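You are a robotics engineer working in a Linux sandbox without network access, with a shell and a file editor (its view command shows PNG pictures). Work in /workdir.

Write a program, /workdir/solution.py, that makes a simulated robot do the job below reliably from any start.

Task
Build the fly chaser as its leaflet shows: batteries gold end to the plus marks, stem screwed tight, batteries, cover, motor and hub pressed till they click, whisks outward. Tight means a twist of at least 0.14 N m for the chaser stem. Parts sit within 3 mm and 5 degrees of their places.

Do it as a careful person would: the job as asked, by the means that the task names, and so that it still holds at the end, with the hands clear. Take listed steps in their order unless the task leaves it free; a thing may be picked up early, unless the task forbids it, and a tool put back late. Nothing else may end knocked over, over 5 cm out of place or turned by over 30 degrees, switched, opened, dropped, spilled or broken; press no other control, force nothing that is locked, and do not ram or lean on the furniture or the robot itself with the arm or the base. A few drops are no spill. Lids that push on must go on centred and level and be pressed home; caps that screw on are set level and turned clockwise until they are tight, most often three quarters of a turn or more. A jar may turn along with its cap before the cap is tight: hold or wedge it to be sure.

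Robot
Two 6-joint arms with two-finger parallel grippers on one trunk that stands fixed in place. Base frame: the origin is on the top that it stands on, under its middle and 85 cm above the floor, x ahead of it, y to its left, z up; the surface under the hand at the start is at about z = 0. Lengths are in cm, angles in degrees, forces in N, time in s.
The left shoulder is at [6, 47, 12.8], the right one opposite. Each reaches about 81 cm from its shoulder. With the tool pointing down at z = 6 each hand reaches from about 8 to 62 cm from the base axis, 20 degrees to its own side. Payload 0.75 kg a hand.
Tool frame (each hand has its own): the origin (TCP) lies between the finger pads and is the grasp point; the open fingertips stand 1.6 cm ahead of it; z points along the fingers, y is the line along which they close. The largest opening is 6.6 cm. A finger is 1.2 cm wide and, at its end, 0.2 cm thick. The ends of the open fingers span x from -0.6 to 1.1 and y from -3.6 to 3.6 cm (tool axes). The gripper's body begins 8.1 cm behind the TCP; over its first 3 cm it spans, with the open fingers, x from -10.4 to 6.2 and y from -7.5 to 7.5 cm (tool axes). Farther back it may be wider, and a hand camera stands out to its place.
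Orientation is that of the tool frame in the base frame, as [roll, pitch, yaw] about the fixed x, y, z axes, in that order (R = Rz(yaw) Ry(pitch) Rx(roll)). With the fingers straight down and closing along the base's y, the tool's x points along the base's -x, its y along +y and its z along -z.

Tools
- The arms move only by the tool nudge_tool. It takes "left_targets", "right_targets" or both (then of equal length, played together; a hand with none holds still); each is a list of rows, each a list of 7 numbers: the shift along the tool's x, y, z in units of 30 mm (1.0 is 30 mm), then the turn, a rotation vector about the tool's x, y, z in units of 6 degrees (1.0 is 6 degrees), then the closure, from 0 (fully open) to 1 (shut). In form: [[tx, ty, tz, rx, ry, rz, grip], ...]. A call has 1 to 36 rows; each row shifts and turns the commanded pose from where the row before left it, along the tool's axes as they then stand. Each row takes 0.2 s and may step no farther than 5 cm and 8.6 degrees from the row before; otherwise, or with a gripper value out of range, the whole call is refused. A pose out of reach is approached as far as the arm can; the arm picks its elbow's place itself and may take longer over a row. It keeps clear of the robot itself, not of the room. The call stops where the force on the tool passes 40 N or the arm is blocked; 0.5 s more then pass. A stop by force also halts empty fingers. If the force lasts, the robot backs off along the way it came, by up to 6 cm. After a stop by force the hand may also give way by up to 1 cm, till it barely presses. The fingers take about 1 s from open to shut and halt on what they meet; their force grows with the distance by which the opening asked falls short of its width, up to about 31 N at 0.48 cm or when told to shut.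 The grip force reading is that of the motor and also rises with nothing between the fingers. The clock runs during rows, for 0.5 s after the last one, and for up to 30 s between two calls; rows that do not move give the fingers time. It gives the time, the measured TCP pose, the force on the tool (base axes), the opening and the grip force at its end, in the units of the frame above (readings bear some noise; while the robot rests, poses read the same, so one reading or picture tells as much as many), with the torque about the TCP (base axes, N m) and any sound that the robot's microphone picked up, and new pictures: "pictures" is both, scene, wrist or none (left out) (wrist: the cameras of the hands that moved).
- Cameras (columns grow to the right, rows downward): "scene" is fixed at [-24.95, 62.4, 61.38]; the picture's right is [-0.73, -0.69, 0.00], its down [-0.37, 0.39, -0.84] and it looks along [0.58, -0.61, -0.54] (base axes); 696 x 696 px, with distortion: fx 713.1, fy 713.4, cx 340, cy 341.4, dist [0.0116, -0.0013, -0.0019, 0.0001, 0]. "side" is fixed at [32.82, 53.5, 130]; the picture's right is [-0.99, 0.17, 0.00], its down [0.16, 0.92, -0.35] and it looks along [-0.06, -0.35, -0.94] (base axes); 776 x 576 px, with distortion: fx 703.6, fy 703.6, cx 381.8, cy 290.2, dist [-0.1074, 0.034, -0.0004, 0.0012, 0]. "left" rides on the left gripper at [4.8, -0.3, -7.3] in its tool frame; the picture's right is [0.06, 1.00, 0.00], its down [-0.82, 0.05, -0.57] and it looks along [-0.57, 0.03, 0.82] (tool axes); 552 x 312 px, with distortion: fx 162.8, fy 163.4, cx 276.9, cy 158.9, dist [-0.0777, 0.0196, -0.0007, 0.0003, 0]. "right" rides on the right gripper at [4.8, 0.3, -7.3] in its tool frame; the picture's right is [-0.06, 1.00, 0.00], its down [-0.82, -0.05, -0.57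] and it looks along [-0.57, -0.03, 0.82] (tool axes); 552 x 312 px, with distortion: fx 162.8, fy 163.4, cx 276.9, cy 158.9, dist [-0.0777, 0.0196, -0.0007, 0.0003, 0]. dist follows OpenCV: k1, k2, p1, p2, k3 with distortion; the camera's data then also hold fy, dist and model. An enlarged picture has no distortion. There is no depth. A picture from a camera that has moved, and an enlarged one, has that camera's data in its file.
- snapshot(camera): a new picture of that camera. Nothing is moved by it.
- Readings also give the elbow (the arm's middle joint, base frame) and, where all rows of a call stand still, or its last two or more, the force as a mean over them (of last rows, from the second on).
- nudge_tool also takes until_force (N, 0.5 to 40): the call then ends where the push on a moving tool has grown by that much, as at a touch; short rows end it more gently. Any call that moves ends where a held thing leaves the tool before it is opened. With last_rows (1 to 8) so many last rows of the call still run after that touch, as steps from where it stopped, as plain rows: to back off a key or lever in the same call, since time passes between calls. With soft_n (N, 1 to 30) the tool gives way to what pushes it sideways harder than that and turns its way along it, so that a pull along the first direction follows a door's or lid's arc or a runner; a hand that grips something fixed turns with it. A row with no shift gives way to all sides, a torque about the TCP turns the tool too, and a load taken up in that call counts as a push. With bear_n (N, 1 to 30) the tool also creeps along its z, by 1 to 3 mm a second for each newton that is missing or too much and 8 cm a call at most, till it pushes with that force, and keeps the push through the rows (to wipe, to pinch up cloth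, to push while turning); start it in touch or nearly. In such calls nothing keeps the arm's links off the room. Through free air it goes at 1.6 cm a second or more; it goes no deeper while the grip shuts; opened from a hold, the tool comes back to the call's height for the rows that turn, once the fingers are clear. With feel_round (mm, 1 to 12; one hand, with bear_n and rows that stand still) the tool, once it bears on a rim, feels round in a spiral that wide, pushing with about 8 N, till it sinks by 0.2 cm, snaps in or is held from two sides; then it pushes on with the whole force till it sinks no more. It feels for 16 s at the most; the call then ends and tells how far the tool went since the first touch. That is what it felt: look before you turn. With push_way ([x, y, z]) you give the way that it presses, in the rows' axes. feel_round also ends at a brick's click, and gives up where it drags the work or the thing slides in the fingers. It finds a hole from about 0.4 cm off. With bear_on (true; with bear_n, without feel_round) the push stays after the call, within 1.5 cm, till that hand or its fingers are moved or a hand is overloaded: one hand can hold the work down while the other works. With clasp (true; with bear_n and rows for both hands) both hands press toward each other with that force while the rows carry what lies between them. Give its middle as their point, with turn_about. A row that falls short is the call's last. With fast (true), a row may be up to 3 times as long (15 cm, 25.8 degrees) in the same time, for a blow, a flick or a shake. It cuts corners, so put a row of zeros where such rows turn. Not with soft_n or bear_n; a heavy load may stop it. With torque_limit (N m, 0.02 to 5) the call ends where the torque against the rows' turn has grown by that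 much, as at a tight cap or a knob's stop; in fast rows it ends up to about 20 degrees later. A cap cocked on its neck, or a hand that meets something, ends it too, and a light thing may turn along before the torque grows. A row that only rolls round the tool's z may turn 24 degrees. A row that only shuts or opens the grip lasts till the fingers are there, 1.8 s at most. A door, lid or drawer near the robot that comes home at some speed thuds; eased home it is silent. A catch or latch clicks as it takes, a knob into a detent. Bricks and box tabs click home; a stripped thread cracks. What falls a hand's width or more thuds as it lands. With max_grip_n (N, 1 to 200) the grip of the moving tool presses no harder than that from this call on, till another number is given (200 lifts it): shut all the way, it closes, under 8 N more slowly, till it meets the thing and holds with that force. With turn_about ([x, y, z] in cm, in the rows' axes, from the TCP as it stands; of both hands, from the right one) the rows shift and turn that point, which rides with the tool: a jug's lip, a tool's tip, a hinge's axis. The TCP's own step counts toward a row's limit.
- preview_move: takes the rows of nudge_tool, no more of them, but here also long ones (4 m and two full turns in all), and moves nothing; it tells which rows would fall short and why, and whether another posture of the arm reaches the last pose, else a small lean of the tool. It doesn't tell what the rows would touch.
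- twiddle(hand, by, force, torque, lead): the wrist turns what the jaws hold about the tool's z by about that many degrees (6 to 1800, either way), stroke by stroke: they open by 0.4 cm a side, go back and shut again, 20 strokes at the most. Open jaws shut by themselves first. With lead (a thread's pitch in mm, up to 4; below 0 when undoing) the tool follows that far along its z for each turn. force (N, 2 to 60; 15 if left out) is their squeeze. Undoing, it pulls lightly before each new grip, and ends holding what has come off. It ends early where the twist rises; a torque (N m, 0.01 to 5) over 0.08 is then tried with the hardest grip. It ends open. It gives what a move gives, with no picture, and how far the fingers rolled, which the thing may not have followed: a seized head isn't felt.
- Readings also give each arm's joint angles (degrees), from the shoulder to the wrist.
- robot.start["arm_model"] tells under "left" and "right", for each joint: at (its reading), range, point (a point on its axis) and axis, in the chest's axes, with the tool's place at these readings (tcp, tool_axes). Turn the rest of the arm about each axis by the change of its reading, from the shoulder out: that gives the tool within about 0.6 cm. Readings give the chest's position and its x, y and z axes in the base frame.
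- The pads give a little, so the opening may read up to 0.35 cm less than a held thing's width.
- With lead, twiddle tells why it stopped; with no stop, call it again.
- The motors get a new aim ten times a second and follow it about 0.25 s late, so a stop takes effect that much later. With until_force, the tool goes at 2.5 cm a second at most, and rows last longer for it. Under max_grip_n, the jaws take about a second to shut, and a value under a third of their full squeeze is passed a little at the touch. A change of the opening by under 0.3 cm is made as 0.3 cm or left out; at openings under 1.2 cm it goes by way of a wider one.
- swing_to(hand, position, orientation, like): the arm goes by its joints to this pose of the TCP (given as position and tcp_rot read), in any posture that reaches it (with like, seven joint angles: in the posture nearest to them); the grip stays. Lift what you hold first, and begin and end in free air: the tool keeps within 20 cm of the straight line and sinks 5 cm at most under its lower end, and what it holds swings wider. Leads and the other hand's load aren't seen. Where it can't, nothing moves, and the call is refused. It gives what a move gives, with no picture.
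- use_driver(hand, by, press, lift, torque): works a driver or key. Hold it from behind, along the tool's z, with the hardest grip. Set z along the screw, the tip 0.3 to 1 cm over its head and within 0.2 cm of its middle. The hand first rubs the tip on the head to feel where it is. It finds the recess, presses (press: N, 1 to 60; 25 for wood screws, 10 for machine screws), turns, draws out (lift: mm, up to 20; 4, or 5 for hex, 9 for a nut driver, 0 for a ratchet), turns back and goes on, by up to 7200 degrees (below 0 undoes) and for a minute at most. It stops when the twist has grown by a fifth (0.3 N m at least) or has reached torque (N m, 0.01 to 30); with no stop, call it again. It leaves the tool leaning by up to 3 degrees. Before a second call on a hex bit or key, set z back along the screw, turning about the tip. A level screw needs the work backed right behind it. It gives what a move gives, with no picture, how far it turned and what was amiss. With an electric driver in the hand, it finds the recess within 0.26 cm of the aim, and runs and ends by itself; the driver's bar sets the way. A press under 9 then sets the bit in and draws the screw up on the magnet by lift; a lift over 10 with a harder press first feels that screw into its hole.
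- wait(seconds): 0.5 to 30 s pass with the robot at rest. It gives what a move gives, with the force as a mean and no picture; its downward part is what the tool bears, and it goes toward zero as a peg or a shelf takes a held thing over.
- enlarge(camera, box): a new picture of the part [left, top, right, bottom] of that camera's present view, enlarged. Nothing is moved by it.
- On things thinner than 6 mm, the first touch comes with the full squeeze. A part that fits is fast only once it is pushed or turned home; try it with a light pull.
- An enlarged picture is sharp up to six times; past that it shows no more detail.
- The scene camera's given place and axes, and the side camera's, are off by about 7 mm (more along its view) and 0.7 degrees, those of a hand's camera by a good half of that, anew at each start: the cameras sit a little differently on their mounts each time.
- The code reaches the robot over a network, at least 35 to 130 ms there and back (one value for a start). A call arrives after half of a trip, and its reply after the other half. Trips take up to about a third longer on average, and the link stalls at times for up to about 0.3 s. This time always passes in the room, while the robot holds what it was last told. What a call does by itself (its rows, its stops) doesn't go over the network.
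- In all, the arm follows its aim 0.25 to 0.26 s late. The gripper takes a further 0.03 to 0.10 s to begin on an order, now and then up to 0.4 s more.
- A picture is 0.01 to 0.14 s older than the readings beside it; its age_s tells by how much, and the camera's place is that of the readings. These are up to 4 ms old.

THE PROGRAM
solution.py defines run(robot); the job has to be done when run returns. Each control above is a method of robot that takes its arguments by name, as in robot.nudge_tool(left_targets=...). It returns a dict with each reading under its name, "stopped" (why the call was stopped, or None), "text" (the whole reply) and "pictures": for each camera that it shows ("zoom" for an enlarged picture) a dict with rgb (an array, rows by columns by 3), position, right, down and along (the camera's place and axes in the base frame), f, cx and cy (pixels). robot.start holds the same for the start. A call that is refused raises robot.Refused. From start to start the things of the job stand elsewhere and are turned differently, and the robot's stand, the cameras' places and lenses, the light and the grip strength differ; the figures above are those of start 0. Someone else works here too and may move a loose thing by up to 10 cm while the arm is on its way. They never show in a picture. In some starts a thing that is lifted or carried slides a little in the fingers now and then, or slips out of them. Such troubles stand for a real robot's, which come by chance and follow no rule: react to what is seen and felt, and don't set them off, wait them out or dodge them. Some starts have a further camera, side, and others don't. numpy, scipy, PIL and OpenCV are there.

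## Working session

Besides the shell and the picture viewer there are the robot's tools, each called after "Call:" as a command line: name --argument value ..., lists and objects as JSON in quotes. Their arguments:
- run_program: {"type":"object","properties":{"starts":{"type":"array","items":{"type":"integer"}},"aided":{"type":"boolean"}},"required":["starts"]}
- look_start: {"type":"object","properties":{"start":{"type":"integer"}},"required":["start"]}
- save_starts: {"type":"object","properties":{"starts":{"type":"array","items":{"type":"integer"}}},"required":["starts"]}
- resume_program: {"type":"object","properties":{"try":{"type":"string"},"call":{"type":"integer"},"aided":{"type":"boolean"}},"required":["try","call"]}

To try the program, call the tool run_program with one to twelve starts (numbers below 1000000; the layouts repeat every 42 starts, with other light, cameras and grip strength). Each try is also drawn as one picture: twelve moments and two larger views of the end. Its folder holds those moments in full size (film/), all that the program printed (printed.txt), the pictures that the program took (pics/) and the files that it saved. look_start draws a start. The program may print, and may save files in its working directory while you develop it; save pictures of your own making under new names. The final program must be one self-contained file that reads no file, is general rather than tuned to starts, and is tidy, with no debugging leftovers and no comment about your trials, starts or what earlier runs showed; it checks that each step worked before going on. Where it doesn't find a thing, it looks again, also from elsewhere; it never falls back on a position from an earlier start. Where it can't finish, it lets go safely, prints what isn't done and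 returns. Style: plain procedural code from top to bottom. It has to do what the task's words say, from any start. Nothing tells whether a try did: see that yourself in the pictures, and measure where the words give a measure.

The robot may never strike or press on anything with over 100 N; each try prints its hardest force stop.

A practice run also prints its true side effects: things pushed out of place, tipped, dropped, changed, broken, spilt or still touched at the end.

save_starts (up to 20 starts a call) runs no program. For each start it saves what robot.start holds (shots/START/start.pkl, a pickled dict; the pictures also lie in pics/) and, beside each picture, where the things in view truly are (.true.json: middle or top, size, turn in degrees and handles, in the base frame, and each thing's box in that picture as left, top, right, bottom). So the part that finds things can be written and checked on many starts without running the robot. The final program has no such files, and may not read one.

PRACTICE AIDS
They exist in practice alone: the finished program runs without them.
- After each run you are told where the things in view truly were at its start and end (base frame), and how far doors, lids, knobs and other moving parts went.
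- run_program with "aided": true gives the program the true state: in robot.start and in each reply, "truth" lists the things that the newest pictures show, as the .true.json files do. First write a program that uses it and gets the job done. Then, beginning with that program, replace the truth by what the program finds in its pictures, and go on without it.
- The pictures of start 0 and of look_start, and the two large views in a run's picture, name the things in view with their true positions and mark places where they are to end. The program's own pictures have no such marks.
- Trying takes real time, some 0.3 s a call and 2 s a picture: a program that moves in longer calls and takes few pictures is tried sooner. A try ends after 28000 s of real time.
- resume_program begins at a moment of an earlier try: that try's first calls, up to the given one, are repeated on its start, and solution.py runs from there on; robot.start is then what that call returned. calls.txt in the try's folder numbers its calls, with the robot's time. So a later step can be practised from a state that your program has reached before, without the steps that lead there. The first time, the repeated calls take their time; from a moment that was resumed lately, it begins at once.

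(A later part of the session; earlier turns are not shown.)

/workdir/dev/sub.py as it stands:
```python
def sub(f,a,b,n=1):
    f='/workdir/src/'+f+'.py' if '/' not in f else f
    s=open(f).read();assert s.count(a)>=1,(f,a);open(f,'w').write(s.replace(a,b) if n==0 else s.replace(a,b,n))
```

```bash
cd /workdir; python3 /tmp/e1.py; cat src/c_fit.py src/d_arm.py
```

```text
# ---------------------------------------------------------------------------
# Fitting the shapes to the edges in pictures
# ---------------------------------------------------------------------------

def project(view, points):
    """Pixels and depths of world points in a view."""
    c = apply(inv(view['T']), points)
    depth = c[..., 2]
    return c[..., :2] / np.maximum(depth, 0.3)[..., None] * view['f'] + view['c'], depth


def rays(view, pixels):
    """World directions through pixels, scaled to a depth of 1."""
    d = (np.asarray(pixels, float) - view['c']) / view['f']
    return np.concatenate([d, np.ones_like(d[..., :1])], -1) @ view['T'][:3, :3].T


def in_picture(view, pixels, margin=0):
    height, width = view['rgb'].shape[:2]
    return ((pixels > margin) & (pixels < [width - 1 - margin, height - 1 - margin])).all(-1)


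def likeness(rgb, paint):
    """How well colours suit a paint, from 0 to 1."""
    r, g, b = np.moveaxis(rgb.astype(np.float32), -1, 0)
    top = np.maximum(np.maximum(r, g), b)
    scale = top + 12
    vivid = (top - np.minimum(np.minimum(r, g), b)) / scale
    if paint == TEAL:
        return ramp((np.minimum(g, b) - r) / scale, 0.08, 0.24) * ramp(abs(g - b) / scale, 0.36, 0.22) * ramp(top, 18, 40)
    if paint == RED:
        return ramp((r - g - 1.5 * np.maximum(g - b, 0)) / scale, 0.12, 0.34) * ramp((b - g) / scale, 0.17, 0.08)
    if paint == PINK:
        return ramp((r - g) / scale, 0.1, 0.26) * ramp((b - g) / scale, 0.02, 0.11) * ramp(top, 25, 55)
    if paint == BLUE:
        return ramp((b - np.maximum(r, g)) / scale, 0.1, 0.3)
    if paint == GOLD:
        return ramp((g - b) / scale, 0.2, 0.42) * ramp((r - g) / scale, -0.05, 0.05) * ramp(top, 25, 60)
    if paint == BLACK:
        return ramp(top, 125, 65) * ramp(vivid * scale, 55, 25)
    if paint == WHITE:
        return ramp(top, 45, 120) * ramp(vivid, 0.42, 0.22)
    if paint == WOOD:
        return ramp((r - b) / scale, 0.1, 0.24) * ramp((g - b) / scale, 0.04, 0.12) * ramp((r - g) / scale, 0.0, 0.07)
    if paint == GREEN:
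        return ramp((g - np.maximum(r, b)) / scale, 0.1, 0.25)
    if paint == HOLE:
        return ramp(top, 190, 110)
    return np.full(top.shape, 0.6, np.float32)


def cast(shape, T, origin, directions):
    """Where rays first meet a shape: their depths and the solids that they meet."""
    origin = apply(inv(T), origin)
    directions = (directions @ T[:3, :3]).astype(np.float32)
    depth = np.full(len(directions), np.inf)
    solid = np.full(len(directions), -1)
    facing = np.zeros((len(directions), 3))
    to_balls = shape['balls'][:, :3] - origin
    along = unit(directions) @ to_balls.T
    near = norm(to_balls) ** 2 - along ** 2 < shape['balls'][:, 3] ** 2
    for k in np.flatnonzero(near.any(0)):
        rows, planes = np.flatnonzero(near[:, k]), shape['planes'][k]
        slope = directions[rows] @ planes[:, :3].T + np.float32(1e-9)
        t = (-planes[:, 3] - planes[:, :3] @ origin).astype(np.float32) / slope
        enter = np.where(slope < 0, t, -np.inf)
        face = enter.argmax(1)
        enter = enter[np.arange(len(rows)), face]
        hit = (enter < np.where(slope > 0, t, np.inf).min(1)) & (enter > 0) & (enter < depth[rows])
        depth[rows[hit]], solid[rows[hit]], facing[rows[hit]] = enter[hit], k, planes[face[hit], :3]
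    return depth, solid, facing @ T[:3, :3].T


def cast_all(bodies, origin, directions):
    """Depth, paint and surface normal of what rays meet first among the bodies."""
    depth = np.full(len(directions), np.inf)
    paint = np.full(len(directions), NOTHING)
    facing = np.zeros((len(directions), 3))
    for body in bodies:
        d, solid, n = cast(body['shape'], body['T'], origin, directions)
        hit = d < depth
        depth[hit], paint[hit], facing[hit] = d[hit], body['shape']['paint'][solid[hit]], n[hit]
    return depth, paint, facing


def outline(view, body, bodies, count):
    """Points on a body's visible edges, with the paints on both sides of them."""
    shape, T, eye = body['shape'], body['T'], view['T'][:3, 3]
    ends = shape['points'][shape['edges']]
    front = np.einsum('ijk,ik->ij', shape['sides'], apply(inv(T), eye) - ends[:, 0]) > 0
    edge = np.flatnonzero((front[:, 0] != front[:, 1]) | (front.all(1) & shape['sharp']))
    px, depth = project(view, apply(T, ends[edge]))
    size = np.array(view['rgb'].shape[1::-1])
    length = norm(np.diff(np.clip(px, 0, size), axis=1)[:, 0]).clip(0, 1e4) * (depth.min(1) > 1)
    full = norm(px[:, 1] - px[:, 0]).clip(0, 4000) * (length > 0)
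    spacing = max(length.sum() / count, 2.5)
    marks = np.arange(spacing / 2, full.sum(), spacing)
    which = np.searchsorted(np.cumsum(full), marks)
    part = (np.cumsum(full)[which] - marks) / full[which]
    edge, across = edge[which], unit(px[which, 1] - px[which, 0]) @ [[0, 1], [-1, 0]]
    local = ends[edge, 0] + part[:, None] * (ends[edge, 1] - ends[edge, 0])
    px, depth = project(view, apply(T, local))
    keep = in_picture(view, px, 4)
    edge, part, across, local, px, depth = (a[keep] for a in (edge, part, across, local, px, depth))
    looks = rays(view, np.concatenate([px, px - 2 * across, px + 2 * across]))
    d, paint, facing = (np.split(a, 3) for a in cast_all(bodies, eye, looks))
    same = paint[1] == paint[2]
    with np.errstate(invalid='ignore'):
        crease = (np.sum(facing[1] * facing[2], 1) < 0.6) | (abs(d[1] - d[2]) > 0.8)
    keep = (d[0] > depth - 0.04) & (~same | (crease & (paint[1] != NOTHING) & (paint[1] != BLACK)))
    keep &= (paint[1] != HIDDEN) & (paint[2] != HIDDEN)
    return dict(edge=edge[keep], part=part[keep], local=local[keep], px=px[keep], across=across[keep],
                paints=np.column_stack(paint[1:])[keep], spacing=spacing)


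def edge_scores(view, line, reach):
    """Adds to an outline where, and how clearly, fitting edges lie across it."""
    steps = np.arange(-reach - 4, reach + 5)
    grid = line['px'][:, None] + steps[None, :, None] * line['across'][:, None]
    along = (line['across'] @ [[0, 1], [-1, 0]])[:, None]
    colour = sum(cv2.remap(view['rgb'], (grid + k * along).astype(np.float32), None, cv2.INTER_LINEAR,
                           borderMode=cv2.BORDER_REPLICATE) for k in (-1, 0, 1)) / 3
    change = norm(colour[:, 2:] - colour[:, :-2])
    before, here, after = change[:, 2:-4], change[:, 3:-3], change[:, 4:-2]
    sides = (colour[:, 1:-7] + colour[:, 2:-6]) / 2, (colour[:, 6:-2] + colour[:, 7:-1]) / 2
    score = (here > before) * (here >= after) * here ** 2 / (here ** 2 + (6 + 0.05 * norm(colour[:, 4:-4])) ** 2)
    for k in (0, 1):
        own, other = line['paints'][:, k], line['paints'][:, 1 - k]
        for paint in np.unique(own[own != NOTHING]):
            rows = own == paint
            score[rows] *= 0.03 + 0.97 * likeness(sides[k][rows], paint)
            rows &= (other != paint) & (other != HOLE)
            score[rows] *= 1 - (0.85 if paint in PLAIN else 0.3) * likeness(sides[1 - k][rows], paint)
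    score[line['paints'][:, 0] == line['paints'][:, 1]] *= 0.5
    line['score'] = score
    line['offset'] = steps[4:-4] + np.clip(0.5 * (after - before) / (2 * here - before - after + 1e-6), -0.5, 0.5)


def pull(view, body, line, blur):
    """How far each outline point is from the picture's edge, and how sure that is."""
    world = apply(body['T'], line['local'])
    px, depth = project(view, world)
    off = line['offset'] - np.sum((px - line['px']) * line['across'], 1)[:, None]
    weight = line['score'] * np.exp(-0.5 * (off / blur) ** 2)
    weight *= weight / (weight.max(1, keepdims=True) + 1e-9)
    total = weight.sum(1)
    slope = np.column_stack([line['across'] * view['f'], -np.sum(line['across'] * (px - view['c']), 1)])
    slope = slope / np.maximum(depth, 1)[:, None] @ view['T'][:3, :3].T
    return (weight * off).sum(1) / (total + 1e-9), total / (total + 0.25), slope, world


def spread(shift_cm, turn_deg, R=np.eye(3)):
    """The information matrix of a pose that is known to so many cm and degrees along the axes of R."""
    both = np.kron(np.eye(2), R)
    return both @ np.diag(np.r_[np.ones(3) * shift_cm, np.ones(3) * turn_deg] ** -2.0) @ both.T


def fit(views, bodies, reach=12, rigs=(), count=260):
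    """Moves the bodies that have an 'info', and the rigs that carry the views, till edges and shapes agree.

    Bodies with 'used' take part, the others only hide things.  Each used body gets a 'match' from 0 to 1."""
    used = [b for b in bodies if b.get('used', 'info' in b)]
    free = [b for b in bodies if 'info' in b] + list(rigs)
    slot = {id(node): slice(6 * k, 6 * k + 6) for k, node in enumerate(free)}
    priors = [node.get('prior', node['T']) for node in free]
    mounts = [inv(v['rig']['T']) @ v['T'] if id(v.get('rig')) in slot else None for v in views]
    lines, H = [], np.zeros((6 * len(free),) * 2)
    for width in [w for w in (reach, reach // 2) if w > 7] + [6, 4]:
        lines = [(v, b, outline(v, b, bodies + v.get('hiders', []), count)) for v in views for b in used]
        lines = [entry for entry in lines if len(entry[2]['px']) > 3]
        for view, body, line in lines:
            edge_scores(view, line, width)
        for blur in np.geomspace(width / 2, max(width / 6, 0.9), 5 if free else 0):
            H, push = np.zeros((6 * len(free),) * 2), np.zeros(6 * len(free))
            for view, body, line in lines:
                error, weight, slope, world = pull(view, body, line, blur)
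                J = np.zeros((len(error), len(push)))
                for node, sign in ((body, 1), (view.get('rig'), -1)):
                    if id(node) in slot:
                        J[:, slot[id(node)]] = sign * np.c_[slope, np.radians(np.cross(world - node['T'][:3, 3], slope))]
                weight = weight / (0.6 * blur) ** 2 / np.sqrt(max(weight.sum() / 12, 1))
                H += J.T @ (J * weight[:, None])
                push += J.T @ (error * weight)
            for node, prior in zip(free, priors):
                H[slot[id(node)], slot[id(node)]] += node['info']
                push[slot[id(node)]] += node['info'] @ gap(node['T'], prior)
            step = np.linalg.solve(H, push)
            for node in free:
                node['T'] = moved(node['T'], step[slot[id(node)]])
            for view, mount in zip(views, mounts):
                if mount is not None:
                    view['T'] = view['rig']['T'] @ mount
    for body in used:
        sure = [pull(v, b, line, 1.2)[1] for v, b, line in lines if b is body]
        body['seen'] = sum(map(len, sure))
        body['proof'] = sum((pull(v, b, line, 1.2)[1] - 0.33).sum() * line['spacing'] for v, b, line in lines if b is body)
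        body['match'] = np.mean(np.concatenate(sure)) / 0.8 if sure else 0.0
    for node in free:
        node['cov'] = inv(H)[slot[id(node)], slot[id(node)]]
    return lines


def sight_map(view, bodies):
    """Which pixels are not covered by the fingers or by these bodies."""
    height, width = view['rgb'].shape[:2]
    grid = np.mgrid[2:width:5, 2:height:5].T
    depth = cast_all(bodies + view.get('hiders', []), view['T'][:3, 3], rays(view, grid.reshape(-1, 2)))[0]
    free = cv2.erode(np.isinf(depth).reshape(grid.shape[:2]).astype(np.uint8), np.ones((3, 3)))
    return np.pad(cv2.resize(free, (width - 2, height - 2), interpolation=cv2.INTER_NEAREST), 1)


def nearness_maps(view, radius):
    """For each pixel, whether each paint, and an edge of each of 8 directions, is near."""
    if radius not in view['maps']:
        dx, dy = (cv2.Sobel(view['rgb'], cv2.CV_32F, *d, scale=0.25) for d in ((1, 0), (0, 1)))
        xx, xy, yy = (dx * dx).sum(2), (dx * dy).sum(2), (dy * dy).sum(2)
        power = np.hypot(xx - yy, 2 * xy)
        strength = power / (power + (7 + 0.05 * norm(view['rgb'])) ** 2)
        bins = np.arctan2(2 * xy, xx - yy) * 4 / np.pi
        layers = [likeness(view['rgb'], paint) for paint in range(PAINTS)]
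        layers += [strength * (abs((bins - k + 4) % 8 - 4) < 0.8) for k in range(8)]
        disc = cv2.getStructuringElement(cv2.MORPH_ELLIPSE, (2 * radius + 1,) * 2)
        layers = np.array([cv2.blur(cv2.dilate((255 * layer).astype(np.uint8), disc), (radius | 1,) * 2) for layer in layers])
        layers[[NOTHING, HIDDEN, STEEL, HOLE]] = 255
        view['maps'][radius] = layers
    return view['maps'][radius]


def disc_of(radius, step, plane=(X, Y)):
    grid = np.mgrid[-radius:radius + step / 2:step, -radius:radius + step / 2:step].reshape(2, -1).T
    return grid[norm(grid) <= radius + step / 2] @ np.array(plane)


def search(views, shape, poses, shifts, slack=0.35):
    """Tries a shape at these poses, each with all the shifts.  Returns the best score and shifted pose for each."""
    found = []
    for T in poses:
        body, total, count = dict(shape=shape, T=T), np.zeros(len(shifts)), np.full(len(shifts), 10.0)
        for view in views:
            line = outline(view, body, [body], 60)
            if len(line['px']) < 5:
                continue
            points = apply(inv(view['T']) @ T, line['local']).astype(np.float32)
            maps = nearness_maps(view, 2 ** int(np.clip(np.log2(slack * view['f'] / np.median(points[:, 2])) + 0.5, 0, 4)))
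            x, y, z = points.T[:, :, None] + (shifts @ view['T'][:3, :3]).T[:, None].astype(np.float32)
            _, height, width = maps.shape
            zoom = np.float32(view['f']) / np.maximum(z, 1)
            cell = (y * zoom + np.float32(view['c'][1] + 0.5)).clip(0, height - 1).astype(np.int32) * width
            cell += (x * zoom + np.float32(view['c'][0] + 0.5)).clip(0, width - 1).astype(np.int32)
            bins = PAINTS + np.rint(np.arctan2(*line['across'].T[::-1]) * 8 / np.pi).astype(int) % 8
            edge, left, right = (maps.take(cell + (layer * height * width)[:, None]) for layer in (bins, *line['paints'].T))
            shown = view['open'].take(cell)
            total += ((edge * shown).astype(np.float32) * left * right).sum(0) / 255 ** 3
            count += 0.25 * len(cell) + 0.75 * shown.sum(0)
        best = np.argmax(total / count)
        found.append((total[best] / count[best], shift(shifts[best]) @ T))
    return found


# ---------------------------------------------------------------------------
# The arms: kinematics and clearance
# ---------------------------------------------------------------------------

HANDS = ('left', 'right')
OTHER = dict(left='right', right='left')
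SHOULDER = dict(left=np.array([6, 47, 12.8]), right=np.array([6, -47, 12.8]))
SIGNS = dict(left=np.array([-1, 1, 1, -1, 1, -1]), right=np.ones(6))
LOWEST, HIGHEST = np.array([-175, -104, 2, -175, -105, -175]), np.array([175, 70, 178, 175, 126, 175])
UPPER_ARM, FOREARM, HAND_LENGTH = np.array([5.955, 0, 30]), 30.0, 19.98
MOUNTS = dict(left=pose(rot([-28.05, -26.48, 83.54]), (4.77, -0.27, -7.37)),
              right=pose(rot([-26.78, -28.58, 90.17]), (4.8, 0.27, -7.37)))
FULL_OPENING = 6.6


def hinge(axis, degrees):
    """Turns about the axis with this number, as a stack of poses."""
    i, j = (axis + 1) % 3, (axis + 2) % 3
    T = np.zeros(np.shape(degrees) + (4, 4)) + np.eye(4)
    T[..., i, i] = T[..., j, j] = np.cos(np.radians(degrees))
    T[..., j, i] = np.sin(np.radians(degrees))
    T[..., i, j] = -T[..., j, i]
    return T


def links(hand, joints):
    """The poses of upper arm, forearm and tool, for one set of joint angles or many."""
    a = np.moveaxis(joints * SIGNS[hand], -1, 0)
    upper = shift(SHOULDER[hand]) @ hinge(2, a[0]) @ hinge(1, a[1])
    fore = upper @ shift(UPPER_ARM) @ hinge(1, a[2])
    return upper, fore, fore @ shift(FOREARM * Z) @ hinge(2, a[3]) @ hinge(1, a[4]) @ hinge(2, a[5]) @ shift(HAND_LENGTH * Z)


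def tool_at(hand, joints):
    return links(hand, joints)[2]


def joints_for(hand, T, near=None):
    """Joint angles for tool poses, with the wrist least twisted or nearest to a posture; nan where out of reach."""
    x, y, z = np.moveaxis(T[..., :3, 3] - HAND_LENGTH * T[..., :3, 2] - SHOULDER[hand], -1, 0)
    upper, kink = norm(UPPER_ARM), np.arctan2(UPPER_ARM[0], UPPER_ARM[2])
    cos = (x ** 2 + y ** 2 + z ** 2 - upper ** 2 - FOREARM ** 2) / (2 * upper * FOREARM)
    bend = np.arccos(np.where(abs(cos) < 1, cos, np.nan))
    lean = np.arctan2(np.hypot(x, y), z) - np.arctan2(FOREARM * np.sin(bend), upper + FOREARM * cos)
    arm = np.degrees([np.arctan2(y, x), lean - kink, bend + kink])
    M = hinge(1, -arm[1] - arm[2]) @ hinge(2, -arm[0]) @ T
    both = [np.stack([*arm, *np.degrees([np.arctan2(k * M[..., 1, 2], k * M[..., 0, 2]), k * np.arccos(M[..., 2, 2].clip(-1, 1)),
                                         np.arctan2(k * M[..., 2, 1], -k * M[..., 2, 0])])], -1) * SIGNS[hand] for k in BOTH]
    cost = [abs(q[..., 3:4]) if near is None else abs(q - near)[..., 3:5].sum(-1, keepdims=True) for q in both]
    return np.where(cost[0] < cost[1], *both)


def joint_room(joints):
    """Degrees that a posture keeps from the joints' stops and from the straight elbow."""
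    room = np.minimum(np.minimum(joints - LOWEST, HIGHEST - joints).min(-1), joints[..., 2] - 22)
    return np.nan_to_num(room, nan=-99)


def ball_row(a, b, radius, count):
    return np.column_stack([np.linspace(a, b, count), np.full(count, radius)])


FINGER_BALLS = np.concatenate([ball_row((x0, y, z), (x1, y, z), r, 4) for x0, x1, y, z, r in (
    (-0.4, 0.85, 0.1, 1.48, 0.1), (-0.4, 0.9, 0.18, 1.0, 0.17), (-0.4, 0.9, 0.3, 0.45, 0.26), (-0.45, 0.9, 0.47, -0.2, 0.36),
    (-0.6, 0.95, 0.7, -1.0, 0.5), (-0.8, 1.05, 0.97, -2.0, 0.65), (-1.1, 1.4, 1.3, -3.2, 0.85), (-1.6, 1.7, 1.6, -4.8, 1.15),
    (-0.7, 0.7, 1.9, -6.8, 1.4))])
HAND_BALLS = np.concatenate([
    ball_row((-1.0, -6.1, -9.3), (-1.0, 6.1, -9.3), 1.7, 7), ball_row((1.0, -6.1, -9.3), (1.0, 6.1, -9.3), 1.7, 7),
    ball_row((0, 0, -12.2), (0, 0, -20), 3.5, 4), ball_row((3.2, 0, -9), (5, 0, -8), 1.3, 2),
    ball_row((-6.7, -1.2, -12), (-6.7, 1.2, -12), 1.9, 2), ball_row((-8.9, -1.2, -10.8), (-8.9, 1.2, -10.8), 1.9, 2),
    ball_row((-4, 0, -12), (-4, 0, -12), 1.8, 1)])
FOREARM_BALLS = np.concatenate([ball_row((0, 0, 0), (0, 0, 0), 5, 1), ball_row((0, 0, 4), (0, 0, 27), 3.9, 7)])
UPPER_BALLS = ball_row((0, 0, 14), (0, 0, 30), 3.6, 5)
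FINGERS = 2 * len(FINGER_BALLS)


def carried(T, balls):
    """Balls, given in the frame of a pose or of a stack of poses, in the world."""
    middles = balls[:, :3] @ np.swapaxes(T[..., :3, :3], -1, -2) + T[..., None, :3, 3]
    return np.concatenate([middles, np.broadcast_to(balls[:, 3:], middles.shape[:-1] + (1,))], -1)


def hand_balls(opening):
    return np.concatenate([(FINGER_BALLS + [0, opening / 2, 0, 0]) * [1, k, 1, 1] for k in BOTH] + [HAND_BALLS])


def arm_balls(hand, joints, tool_balls):
    """Balls that cover an arm, beginning with those that ride on its tool."""
    upper, fore, tool = links(hand, joints)
    return np.concatenate([carried(tool, tool_balls), carried(fore, FOREARM_BALLS), carried(upper, UPPER_BALLS)], -2)


def off_box(points, low, high):
    out = np.maximum(low - points, points - high)
    return norm(np.maximum(out, 0)) + np.minimum(out.max(-1), 0)


def clearance(balls, bodies, most=4.0):
    """How far each ball is from the bodies, less the leeway that a body asks for."""
    flat = balls.reshape(-1, 4).astype(np.float32)
    room = np.full(len(flat), most, np.float32)
    for body in bodies:
        radii = flat[:, 3] + np.float32(body.get('leeway', 0))
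        if 'balls' in body:
            local, middles = flat[:, :3], body['balls'][:, :3]
            rows = np.flatnonzero(off_box(local, middles.min(0) - 5, middles.max(0) + 5) - radii < room)
            apart = cdist(local[rows], middles) - body['balls'][:, 3]
            room[rows] = np.minimum(room[rows], apart.min(1) - radii[rows])
            continue
        bounds = body['shape']['bounds']
        local = apply(inv(body['T']), flat[:, :3]).astype(np.float32)
        near = np.flatnonzero(off_box(local, bounds[:, 0].min(0), bounds[:, 1].max(0)) - radii < room)
        for (low, high), planes in zip(bounds, body['shape']['planes']) if len(near) else ():
            apart = off_box(local[near], low, high) - radii[near]
            close = apart < room[near]
            rows = near[close]
            outside = (local[rows] @ planes[:, :3].T + planes[:, 3]).max(1) - radii[rows]
            room[rows] = np.minimum(room[rows], np.maximum(apart[close], outside))
    return room.reshape(balls.shape[:-1])
```

```bash
cd /workdir; cat src/e_move.py src/f_look.py
```

```text
# ---------------------------------------------------------------------------
# Moving.  Poses and postures are the true ones: the readings plus the offsets found by calibration.
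# ---------------------------------------------------------------------------

STICTION = np.array([0.24, 0.58, 0.46, 0.12, 0.08, 0.3])
STIFFNESS = np.array([1.2, 3.7, 3.2, 1.1, 1.3, 0.4])
NIMBLE = np.array([0.1, 0.08, 0.2, 1, 1, 0])
DOWN = rot(180 * Y)
HOME = {hand: joints_for(hand, pose(DOWN, (24, 0.8 * SHOULDER[hand][1], 30))) for hand in HANDS}
state = {}


class Trouble(Exception):
    """A step did not work."""


class NoWay(Trouble):
    """A move was not begun, as no way was found for it."""


def begin(robot):
    state.clear()
    state.update(robot=robot, reading=robot.start, stirred=False, doubt=0, clicks=0, things=[], empty=[], failed=[], random=np.random.default_rng(0))
    for hand in HANDS:
        state[hand] = dict(offsets=np.zeros(6), seat=MOUNTS[hand], mount=MOUNTS[hand], closure=0.0, held=None, command=None,
                           way=np.zeros(6), came_from=None)


def read_tool(hand):
    reading = state['reading']
    return pose(Rotation.from_euler('xyz', reading[hand + '_tcp_rot'], degrees=True).as_matrix(), reading[hand + '_position'])


def read_joints(hand):
    """The joint readings, sharpened by the finer reading of the tool's place."""
    joints = np.delete(state['reading'][hand + '_joint angles'], 2)
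    miss = read_tool(hand)[:3, 3] - tool_at(hand, joints)[:3, 3]
    return joints + np.linalg.lstsq(jacobian(hand, joints)[:3], miss, rcond=0.05)[0]


def jacobian(hand, joints, point=(0, 0, 0)):
    """The shift of a point on the tool, and the tool's turn, per degree of each joint."""
    T = tool_at(hand, joints) @ shift(point)
    return np.column_stack([gap(T, near @ shift(point)) for near in tool_at(hand, joints + 0.01 * np.eye(6))]) / 0.01


def posture(hand):
    return read_joints(hand) + state[hand]['offsets']


def tool(hand):
    return tool_at(hand, posture(hand))


def opening(hand):
    return state['reading'][hand + '_opening']


def call(control, commands=None, may_stop=False, **arguments):
    """Uses a control of the robot and keeps the readings, the arms' commands and the places of held things up to date."""
    before, commands = {hand: read_joints(hand) for hand in HANDS}, commands or {}
    try:
        reply = getattr(state['robot'], control)(**arguments)
    except state['robot'].Refused as refusal:
        raise NoWay(f'the robot refused: {refusal}')
    stopped = reply['stopped'] or ''
    state.update(reading=reply, stirred=control != 'wait', clicks=state['clicks'] + ('snap' in (reply.get('heard') or '')))
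    if reply['stopped'] or reply.get('heard'): note(control, extra(reply))  # debug
    for hand in HANDS:
        arm, went = state[hand], read_joints(hand) - before[hand]
        arm['way'] = np.where(abs(went) > 0.12, np.sign(went), arm['way'])
        arm['command'] = None if stopped else commands.get(hand, arm['command'])
        if hand in commands:
            arm['came_from'] = before[hand] + arm['offsets'] if 'force' in stopped and not may_stop else None
    for hand in HANDS:
        body = state[hand]['held']
        if body is not None:
            body['T'] = tool(hand) @ body['in_hand']
            if opening(hand) < body['width'] - 0.7 or f'({hand} hand): the held thing left' in stopped:
                state[hand]['held'], body['lost'] = None, True
                raise Trouble(f"the {body['name']} slipped out of the fingers")
    if stopped and not may_stop:
        raise Trouble(stopped.split(';')[0])
    return reply


def sag(hand, joints):
    """How far the arm's weight pulls each joint off its command."""
    return 1.18 * jacobian(hand, joints, -HAND_LENGTH * Z)[2] + 1.05 * jacobian(hand, joints)[2] * [0, 0, 0, 1, 1, 0]


def swing(hand, joints):
    """Goes to a posture along a straight line in joint space; by rows where the robot might choose another posture."""
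    now = posture(hand)
    command = joints - state[hand]['offsets'] + sag(hand, joints) + STICTION * np.clip(joints - now, -1, 1)
    T = tool_at(hand, command)
    if min(joints[4], now[4]) > 10 and abs(joints[3]) < 100:
        with suppress(NoWay):
            return call('swing_to', {hand: command}, hand=hand, position=T[:3, 3].tolist(), like=np.insert(command, 2, 0).tolist(),
                        orientation=Rotation.from_matrix(T[:3, :3]).as_euler('xyz', degrees=True).tolist())
    poses = tool_at(hand, np.linspace(command_of(hand), command, 13))
    count = int(12 * max(max(norm(step[:3]) / 3.5, norm(step[3:]) / 7) for step in map(gap, poses, poses[1:]))) + 2
    for commands in np.array_split(np.linspace(command_of(hand), command, count + 1)[1:], count // 36 + 1):
        send(hand, commands)


def command_of(hand):
    """The joint angles that the arm is told to hold; after a stop they are the measured ones."""
    if state[hand]['command'] is None:
        state[hand]['command'] = read_joints(hand)
    return state[hand]['command']


def send(hand, commands, **options):
    """Runs through commanded joint angles, one row for each."""
    arm = state[hand]
    poses = tool_at(hand, np.vstack([command_of(hand), commands]))
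    rows = [[*(D[:3, 3] / 3).tolist(), *(rotvec(D) / 6).tolist(), arm['closure']] for D in inv(poses[:-1]) @ poses[1:]]
    arm['way'] = np.clip(arm['way'] + (commands[-1] - arm['command']) / STICTION, -1, 1)
    return call('nudge_tool', {hand: commands[-1]}, pictures='none', **{hand + '_targets': rows}, **options)


def follow(hand, postures, **options):
    """Follows postures closely: each joint's command leads by its stiction in the way that it is going."""
    arm = state[hand]
    now = last = posture(hand)
    way, commands = arm['way'], []
    for joints in postures:
        going = abs(joints - last) > 0.08
        way, last = np.where(going, np.sign(joints - last), way), np.where(going, joints, last)
        commands.append(command_of(hand) + joints - now + STICTION * (way - arm['way']))
    return send(hand, np.array(commands), **options)


def lean(hand, force, point, rows=4):
    """Adds a force, in N, to what a point on the tool presses with: each joint is strained by its share."""
    torques = np.degrees(force @ jacobian(hand, posture(hand), point)[:3]) / 100
    return send(hand, command_of(hand) + np.linspace(0, torques / STIFFNESS, rows + 1)[1:], may_stop=True)


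def relax(hand):
    """Takes the strain out of an arm that presses or pulls."""
    if state[hand]['command'] is not None:
        joints = read_joints(hand)
        send(hand, np.linspace(state[hand]['command'], joints + sag(hand, joints), 5)[1:], may_stop=True)
        state[hand]['way'] = np.zeros(6)


def line_of(A, B, pace):
    """Evenly spaced poses from A, which is left out, to B."""
    step = gap(A, B)
    count = int(min(max(norm(step[:3]) / pace, norm(step[3:]) / 6), 35)) + 1
    return np.array([moved(A, step * k / count) for k in range(1, count + 1)])


def glide(hand, T, pace=1.5, **options):
    """Moves the tool along a straight line, by so many cm a row."""
    postures = joints_for(hand, line_of(tool(hand), T, pace), posture(hand))
    if joint_room(postures).min() < 0:
        raise NoWay('the way is out of reach')
    return follow(hand, postures, **options)


def miss_of(hand, T, point):
    return gap(tool(hand) @ shift(point), T @ shift(point))


def settle(hand, T, point=(0, 0, 0), within=0.15):
    """Glides to a pose and makes up for what the soft joints fall short by."""
    glide(hand, T, 0.8)
    for _ in range(3):
        miss = miss_of(hand, T, point)
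        if norm(miss[:3]) < 2 * within and norm(miss[3:]) < 0.9:
            break
        follow(hand, [joints_for(hand, T, posture(hand))])


def force_on(hand):
    return np.array(state['reading'][hand + '_force'])


def creep(hand, T, point, way, within, most=0.8, tries=8):
    """Inches along a way till a point on the tool is as far as at pose T, while the light wrist joints steer it.

    The command runs only so many cm ahead of the tool, and no farther once the tool bears on something;
    so many more steps may only steer.  Returns by how much the point falls short."""
    across, lead, idle = np.eye(3) - np.outer(way, way), 0.0, force_on(hand)
    miss = miss_of(hand, T, point)[:3]
    while tries > 0 and (miss @ way > 0.08 or norm(across @ miss) > within):
        bearing = (idle - force_on(hand)) @ way > 8
        stride = 0.2 if miss @ way > 0.08 and lead < most and not bearing else 0.0
        J = jacobian(hand, posture(hand), point)
        step = np.linalg.solve(J, np.r_[stride * way, 0, 0, 0])
        if norm(across @ miss) > 0.06 or not stride:
            step += NIMBLE * np.linalg.lstsq(across @ J[:3] * NIMBLE, 0.6 * unit(across @ miss) * min(norm(across @ miss), 0.3))[0]
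        trace.append((round(miss @ way * 100), *(across @ miss * 100)[:2].round().astype(int).tolist(), (idle - force_on(hand)) @ way))  # debug
        send(hand, [command_of(hand) + step])
        before, miss = miss, miss_of(hand, T, point)[:3]
        lead, tries = max(lead + stride + (miss - before) @ way, 0), tries - (0.1 if stride else 2 if bearing else 1)
    note('creep', *['%d:%d,%d/%d' % t for t in trace], miss); trace.clear()  # debug
    return miss @ way


def grip(hand, width):
    arm = state[hand]
    arm['closure'] = float(np.clip(1 - width / FULL_OPENING, 0, 1))
    return call('nudge_tool', pictures='none', **{hand + '_targets': [[0.0] * 6 + [arm['closure']]]})


def things_but(*left_out):
    return [body for body in state['things'] if not any(body is other for other in left_out)]


def arm_body(hand):
    return dict(balls=arm_balls(hand, posture(hand), hand_balls(opening(hand))))


def obstacles(hand, *left_out):
    return things_but(state[hand]['held'], *left_out) + [arm_body(OTHER[hand])]


def tool_balls(hand):
    balls, held = hand_balls(opening(hand)), state[hand]['held']
    return balls if held is None else np.vstack([balls, carried(held['in_hand'], held['shape']['skin'])])


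def room_at(hand, postures, bodies, balls=None):
    """The clearance of the arm, and of what it holds, at postures."""
    return clearance(arm_balls(hand, postures, tool_balls(hand) if balls is None else balls), bodies).min(-1)


def strides(hand, a, b, length):
    """How many pieces a joint move must be cut into for no part of the arm to go farther than a length in each."""
    return int(abs(b - a) @ [0.9, 0.9, 0.7, 0.3, 0.4, 0.22] / length) + 1


def route(hand, goal, margin=2.8):
    """Postures, joined by straight joint moves, that lead clear of everything to the goal."""
    start, bodies, balls = posture(hand), obstacles(hand), tool_balls(hand)
    ends = room_at(hand, np.array([start, goal]), bodies, balls)
    for count in (0, 30, 120, 300) if ends[1] > 0.2 else ():
        seeds = np.array([start, goal, (start + goal) / 2, HOME[hand]])
        vias = seeds[np.arange(count) % 4] + state['random'].normal(size=(count, 6)) * [14, 14, 14, 25, 25, 25] - [0, 10, 0, 0, 0, 0]
        vias = vias[(joint_room(vias) > 3) & (vias[:, 2] < 140) & (tool_at(hand, vias)[:, 0, 3] > 12)]
        nodes = np.vstack([start, goal, vias[room_at(hand, vias, bodies, balls) > margin] if count else vias])
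        cost = cdist(*[nodes * [1, 1, 1, 0.5, 0.6, 0.3]] * 2) + 20
        free = set()
        for _ in range(150):
            far, before = dijkstra(cost, indices=1, return_predecessors=True)
            if np.isinf(far[0]):
                break
            path = [0]
            while path[-1] != 1:
                path.append(before[path[-1]])
            for a, b in zip(path, path[1:]):
                if (a, b) not in free:
                    way = np.linspace(nodes[a], nodes[b], strides(hand, nodes[a], nodes[b], 3) + 1)
                    apart = norm(tool_at(hand, way)[:, None, :3, 3] - tool_at(hand, nodes[:2])[:, :3, 3])
                    needed = np.minimum((ends - 0.3 + 0.15 * apart).min(1), margin)
                    if (room_at(hand, way, bodies, balls) < needed).any():
                        cost[a, b] = cost[b, a] = np.inf
                        break
                    free.add((a, b))
            else:
                return nodes[path]
    raise NoWay(f'no free way for the {hand} arm')


def travel(hand, goal):
    """Takes the arm to a posture by a free way."""
    path = route(hand, goal)
    for a, b in zip(path, path[1:]):
        places = tool_at(hand, np.linspace(a, b, 9))[:, :3, 3]
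        count = int(max(norm(np.diff(places, axis=0)).sum() / 28, (places[[0, -1], 2].min() - places[:, 2].min()) / 2.5)) + 1
        for joints in np.linspace(a, b, count + 1)[1:]:
            swing(hand, joints)


def park(hand):
    if abs(posture(hand) - HOME[hand]).max() > 4:
        travel(hand, HOME[hand])


# ---------------------------------------------------------------------------
# Taking pictures with the hands' cameras
# ---------------------------------------------------------------------------

def hand_shape(hand):
    """The fingers and the body of a gripper, as they hide things from the other hand's camera."""
    solids = finger_solids(opening(hand), HIDDEN) + [(HIDDEN, box(2.8, 7.6, (-11, -7.8))), (HIDDEN, lathe([(3.5, -11), (3.5, -22)], n=8))]
    return dict(shape=make_shape(solids), T=tool(hand))


def picture(hand, middle=None, half_width=None):
    """An enlarged picture about a pixel of the hand's camera, or its whole view."""
    if state['stirred']:
        call('wait', seconds=0.5)
    size = np.array(state['robot'].start['pictures'][hand]['rgb'].shape[1::-1])
    half = size / 2 if half_width is None else np.clip(half_width, size[0] / 12, size[0] / 2) * size / size[0]
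    middle = np.clip(size / 2 if middle is None else middle, half, size - half)
    frame = np.r_[middle - half, middle + half].round().astype(int).tolist()
    shot = state['robot'].enlarge(camera=hand, box=frame)['pictures']['zoom']
    view = dict(hand=hand, joints=read_joints(hand), f=shot['f'], c=np.array([shot['cx'], shot['cy']]),
                rgb=cv2.GaussianBlur(shot['rgb'].astype(np.float32), (0, 0), 0.7), maps={},
                hiders=[dict(shape=make_shape(finger_solids(opening(hand), HIDDEN))), hand_shape(OTHER[hand])])
    return dict(place_view(view), open=sight_map(view, []))


def place_view(view):
    """Puts a view where the calibration says that it was taken from."""
    arm = state[view['hand']]
    T = tool_at(view['hand'], view['joints'] + arm['offsets'])
    view['T'], view['hiders'][0]['T'] = T @ arm['mount'], T
    return view


def lens(hand, T):
    shot = state['robot'].start['pictures'][hand]
    return dict(T=T @ state[hand]['mount'], f=shot['f'], c=np.array([shot['cx'], shot['cy']]), rgb=shot['rgb'])


def close_up(hand, points, slack):
    """A picture that is filled by these points and some cm about them."""
    camera = lens(hand, tool(hand))
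    px, depth = project(camera, points)
    low, high = px.min(0), px.max(0)
    half = (high - low) / 2 + slack * camera['f'] / max(depth.mean(), 3)
    return picture(hand, (low + high) / 2, max(half[0], half[1] * camera['rgb'].shape[1] / camera['rgb'].shape[0]))


def corners_of(body):
    return apply(body['T'], body['shape']['points'])


def viewpoints(hand, point, distances, steepness, count=900):
    """Postures from which the camera sees a point past the fingers, and the directions that it looks in."""
    random, mount = state['random'], state[hand]['mount']
    dip, bearing = np.radians(random.uniform(*steepness, count)), random.uniform(0, 2 * np.pi, count)
    looks = np.column_stack([np.cos(dip) * np.cos(bearing), np.cos(dip) * np.sin(bearing), -np.sin(dip)])
    ahead = unit(np.column_stack([random.uniform(-0.35, 0.35, count), random.uniform(-0.52, -0.36, count), np.ones(count)]))
    ahead = ahead @ mount[:3, :3].T
    R = frames(random.normal(size=(count, 3)), looks) @ np.swapaxes(frames(X, ahead), 1, 2)
    T = np.zeros((count, 4, 4)) + np.eye(4)
    T[:, :3, :3], T[:, :3, 3] = R, point - random.uniform(*distances, count)[:, None] * looks - R @ mount[:3, 3]
    postures = joints_for(hand, T, posture(hand))
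    keep = np.flatnonzero((joint_room(postures) > 6) & (abs(postures[:, 3]) < 110) & (postures[:, 2] < 140))
    keep = keep[room_at(hand, postures[keep], obstacles(hand)) > 3.2]
    return postures[keep], looks[keep]


def effort(hand, postures):
    return norm((postures - posture(hand)) * [1, 1, 1, 0.6, 0.6, 0.4])


def share_in_sight(hand, joints, points, bodies):
    """The share of the points that the hand's camera would see from a posture."""
    T, other = tool_at(hand, joints), arm_body(OTHER[hand])['balls'][FINGERS + 14:]
    camera = lens(hand, T)
    eye, fingers = camera['T'][:3, 3], dict(shape=make_shape(finger_solids(opening(hand), HIDDEN)), T=T)
    passing = cdist(np.linspace(eye, points.mean(0), 12), other[:, :3]) - other[:, 3]
    clear = (cast_all(bodies + [fingers, hand_shape(OTHER[hand])], eye, points - eye)[0] > 0.97) & in_picture(camera, project(camera, points)[0], 6)
    return clear.mean() * (passing.min() > 0.5)


def look_at(hand, points, bodies, earlier=(), distances=(14, 22), steepness=(45, 85), slack=2.0, across=None, most_hidden=0.35):
    """Takes a close-up of points from where these bodies do not hide them, and from another side than in earlier views."""
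    middle = points.mean(0)
    for farther in (0, 8, 16):
        postures, looks = viewpoints(hand, middle, np.add(distances, farther), steepness)
        cost = effort(hand, postures)
        for view in earlier:
            cost += 6 * np.maximum(45 - angle(looks, middle - view['T'][:3, 3]), 0)
        if across is not None:
            cost += 150 * abs(looks @ across)
        best = np.argsort(cost)[:20]
        hidden = np.array([1 - share_in_sight(hand, joints, points, bodies) for joints in postures[best]])
        if len(best) and hidden.min() < most_hidden:
            travel(hand, postures[best[np.argmin(cost[best] + 400 * hidden)]])
            return close_up(hand, points, slack)
    raise NoWay(f'the {hand} camera finds no free view')


# ---------------------------------------------------------------------------
# Calibration: the cameras' seats from the fingers, the joints' offsets from sightings of things that lie still
# ---------------------------------------------------------------------------

def find_mount(hand):
    """Fits the camera's seat to the open fingers; where they do not stand out, the wrist turns to another background."""
    fingers = dict(shape=make_shape(finger_solids(FULL_OPENING, BLACK)), T=np.eye(4), used=True)
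    for wrist in ((0, 0, 0), (0, -20, 40), (0, -20, -40), (20, -30, 90)):
        with suppress(NoWay):
            travel(hand, HOME[hand] + np.r_[0, 0, 0, wrist])
        rig = dict(T=MOUNTS[hand], info=spread(0.3, 0.4))
        view = dict(picture(hand, (277, 159), 125), rig=rig, T=rig['T'], hiders=[])
        for reach in (30, 8):
            fit([view], [fingers], reach, [rig])
        note('mount', hand, fingers['match'], gap(MOUNTS[hand], rig['T']))  # debug
        if fingers['match'] > 0.6:
            state[hand]['mount'] = state[hand]['seat'] = rig['T']
            return


def sighting(view, body, doubt):
    """Where the camera was with respect to a body, if the body shows well within so many cm of its place."""
    shown, view = dict(shape=body['shape'], T=body['T'], used=True), dict(view)
    if doubt > 0.6:
        poses = [moved(body['T'], np.r_[0, 0, 0, 0, 0, k * doubt]) for k in (-1, 0, 1)]
        shown['T'] = max(search([view], body['shape'], poses, disc_of(doubt, 0.3)), key=lambda found: found[0])[1]
    view['rig'] = rig = dict(T=view['T'], info=spread(3, 6))
    for reach in (16, 7):
        fit([view], [shown], reach, [rig])
    if shown['match'] < 0.42 or shown['seen'] < 60:
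        return []
    root = np.linalg.cholesky(inv(rig['cov'] + inv(spread(0.04, 0.08)))).T
    return [dict(hand=view['hand'], joints=view['joints'], body=body, camera=inv(shown['T']) @ view['T'], root=root)]


def lever(arm):
    """Turns a small move of a rigid thing about one point into the same move about a point that lies so far from it."""
    return np.block([[np.eye(3), np.radians(np.cross(np.eye(3), arm).T)], [np.zeros((3, 3)), np.eye(3)]])


def solve_offsets(sightings, marks):
    """Finds the offsets, mounts and poses of the marks that explain the sightings best.  Returns each sighting's misfit."""
    doubts = np.r_[[0.7, 0.5, 0.5, 2.5, 2.5, 2.5, 0.015, 0.015, 0.03, 0.3, 0.3, 0.3] * 2, [6] * 6 * len(marks)]
    for softness in (1000, 100, 30, 10, 5, 4, 4, 4):
        x = np.concatenate([np.r_[state[hand]['offsets'], gap(np.eye(4), state[hand]['mount'] @ inv(state[hand]['seat']))]
                            for hand in HANDS] + [np.zeros(6)] * len(marks))
        rows, errors, misfits = [np.diag(1 / doubts)], [x / doubts], []
        for s in sightings:
            arm, J = state[s['hand']], np.zeros((6, len(x)))
            T = tool_at(s['hand'], s['joints'] + arm['offsets'])
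            camera = T @ arm['mount']
            i, j = 12 * HANDS.index(s['hand']), 24 + 6 * [mark is s['body'] for mark in marks].index(True)
            J[:, i:i + 6] = jacobian(s['hand'], s['joints'] + arm['offsets'], arm['mount'][:3, 3])
            J[:, i + 6:i + 12] = lever((camera - T)[:3, 3]) @ np.kron(np.eye(2), T[:3, :3])
            J[:, j:j + 6] = -lever((camera - s['body']['T'])[:3, 3])
            error = s['root'] @ gap(s['body']['T'] @ s['camera'], camera)
            weight = (1 + (norm(error) / softness) ** 2) ** -0.5
            rows, errors, misfits = rows + [weight * s['root'] @ J], errors + [weight * error], misfits + [norm(error)]
        for k, mark in enumerate(marks):
            if mark['name'] == 'board':
                rows.append(np.eye(len(x))[26 + 6 * k:29 + 6 * k] / 0.05)
                errors.append(np.r_[mark['T'][2, 3], rotvec(mark['T'])[:2]] / 0.05)
        step = -np.linalg.lstsq(np.vstack(rows), np.concatenate(errors), rcond=None)[0]
        for hand, part in zip(HANDS, step[:24].reshape(2, 12)):
            state[hand]['offsets'] = state[hand]['offsets'] + part[:6]
            state[hand]['mount'] = moved(np.eye(4), part[6:]) @ state[hand]['mount']
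        for mark, part in zip(marks, step[24:].reshape(-1, 6)):
            mark['T'] = moved(mark['T'], part)
    return np.array(misfits)
```

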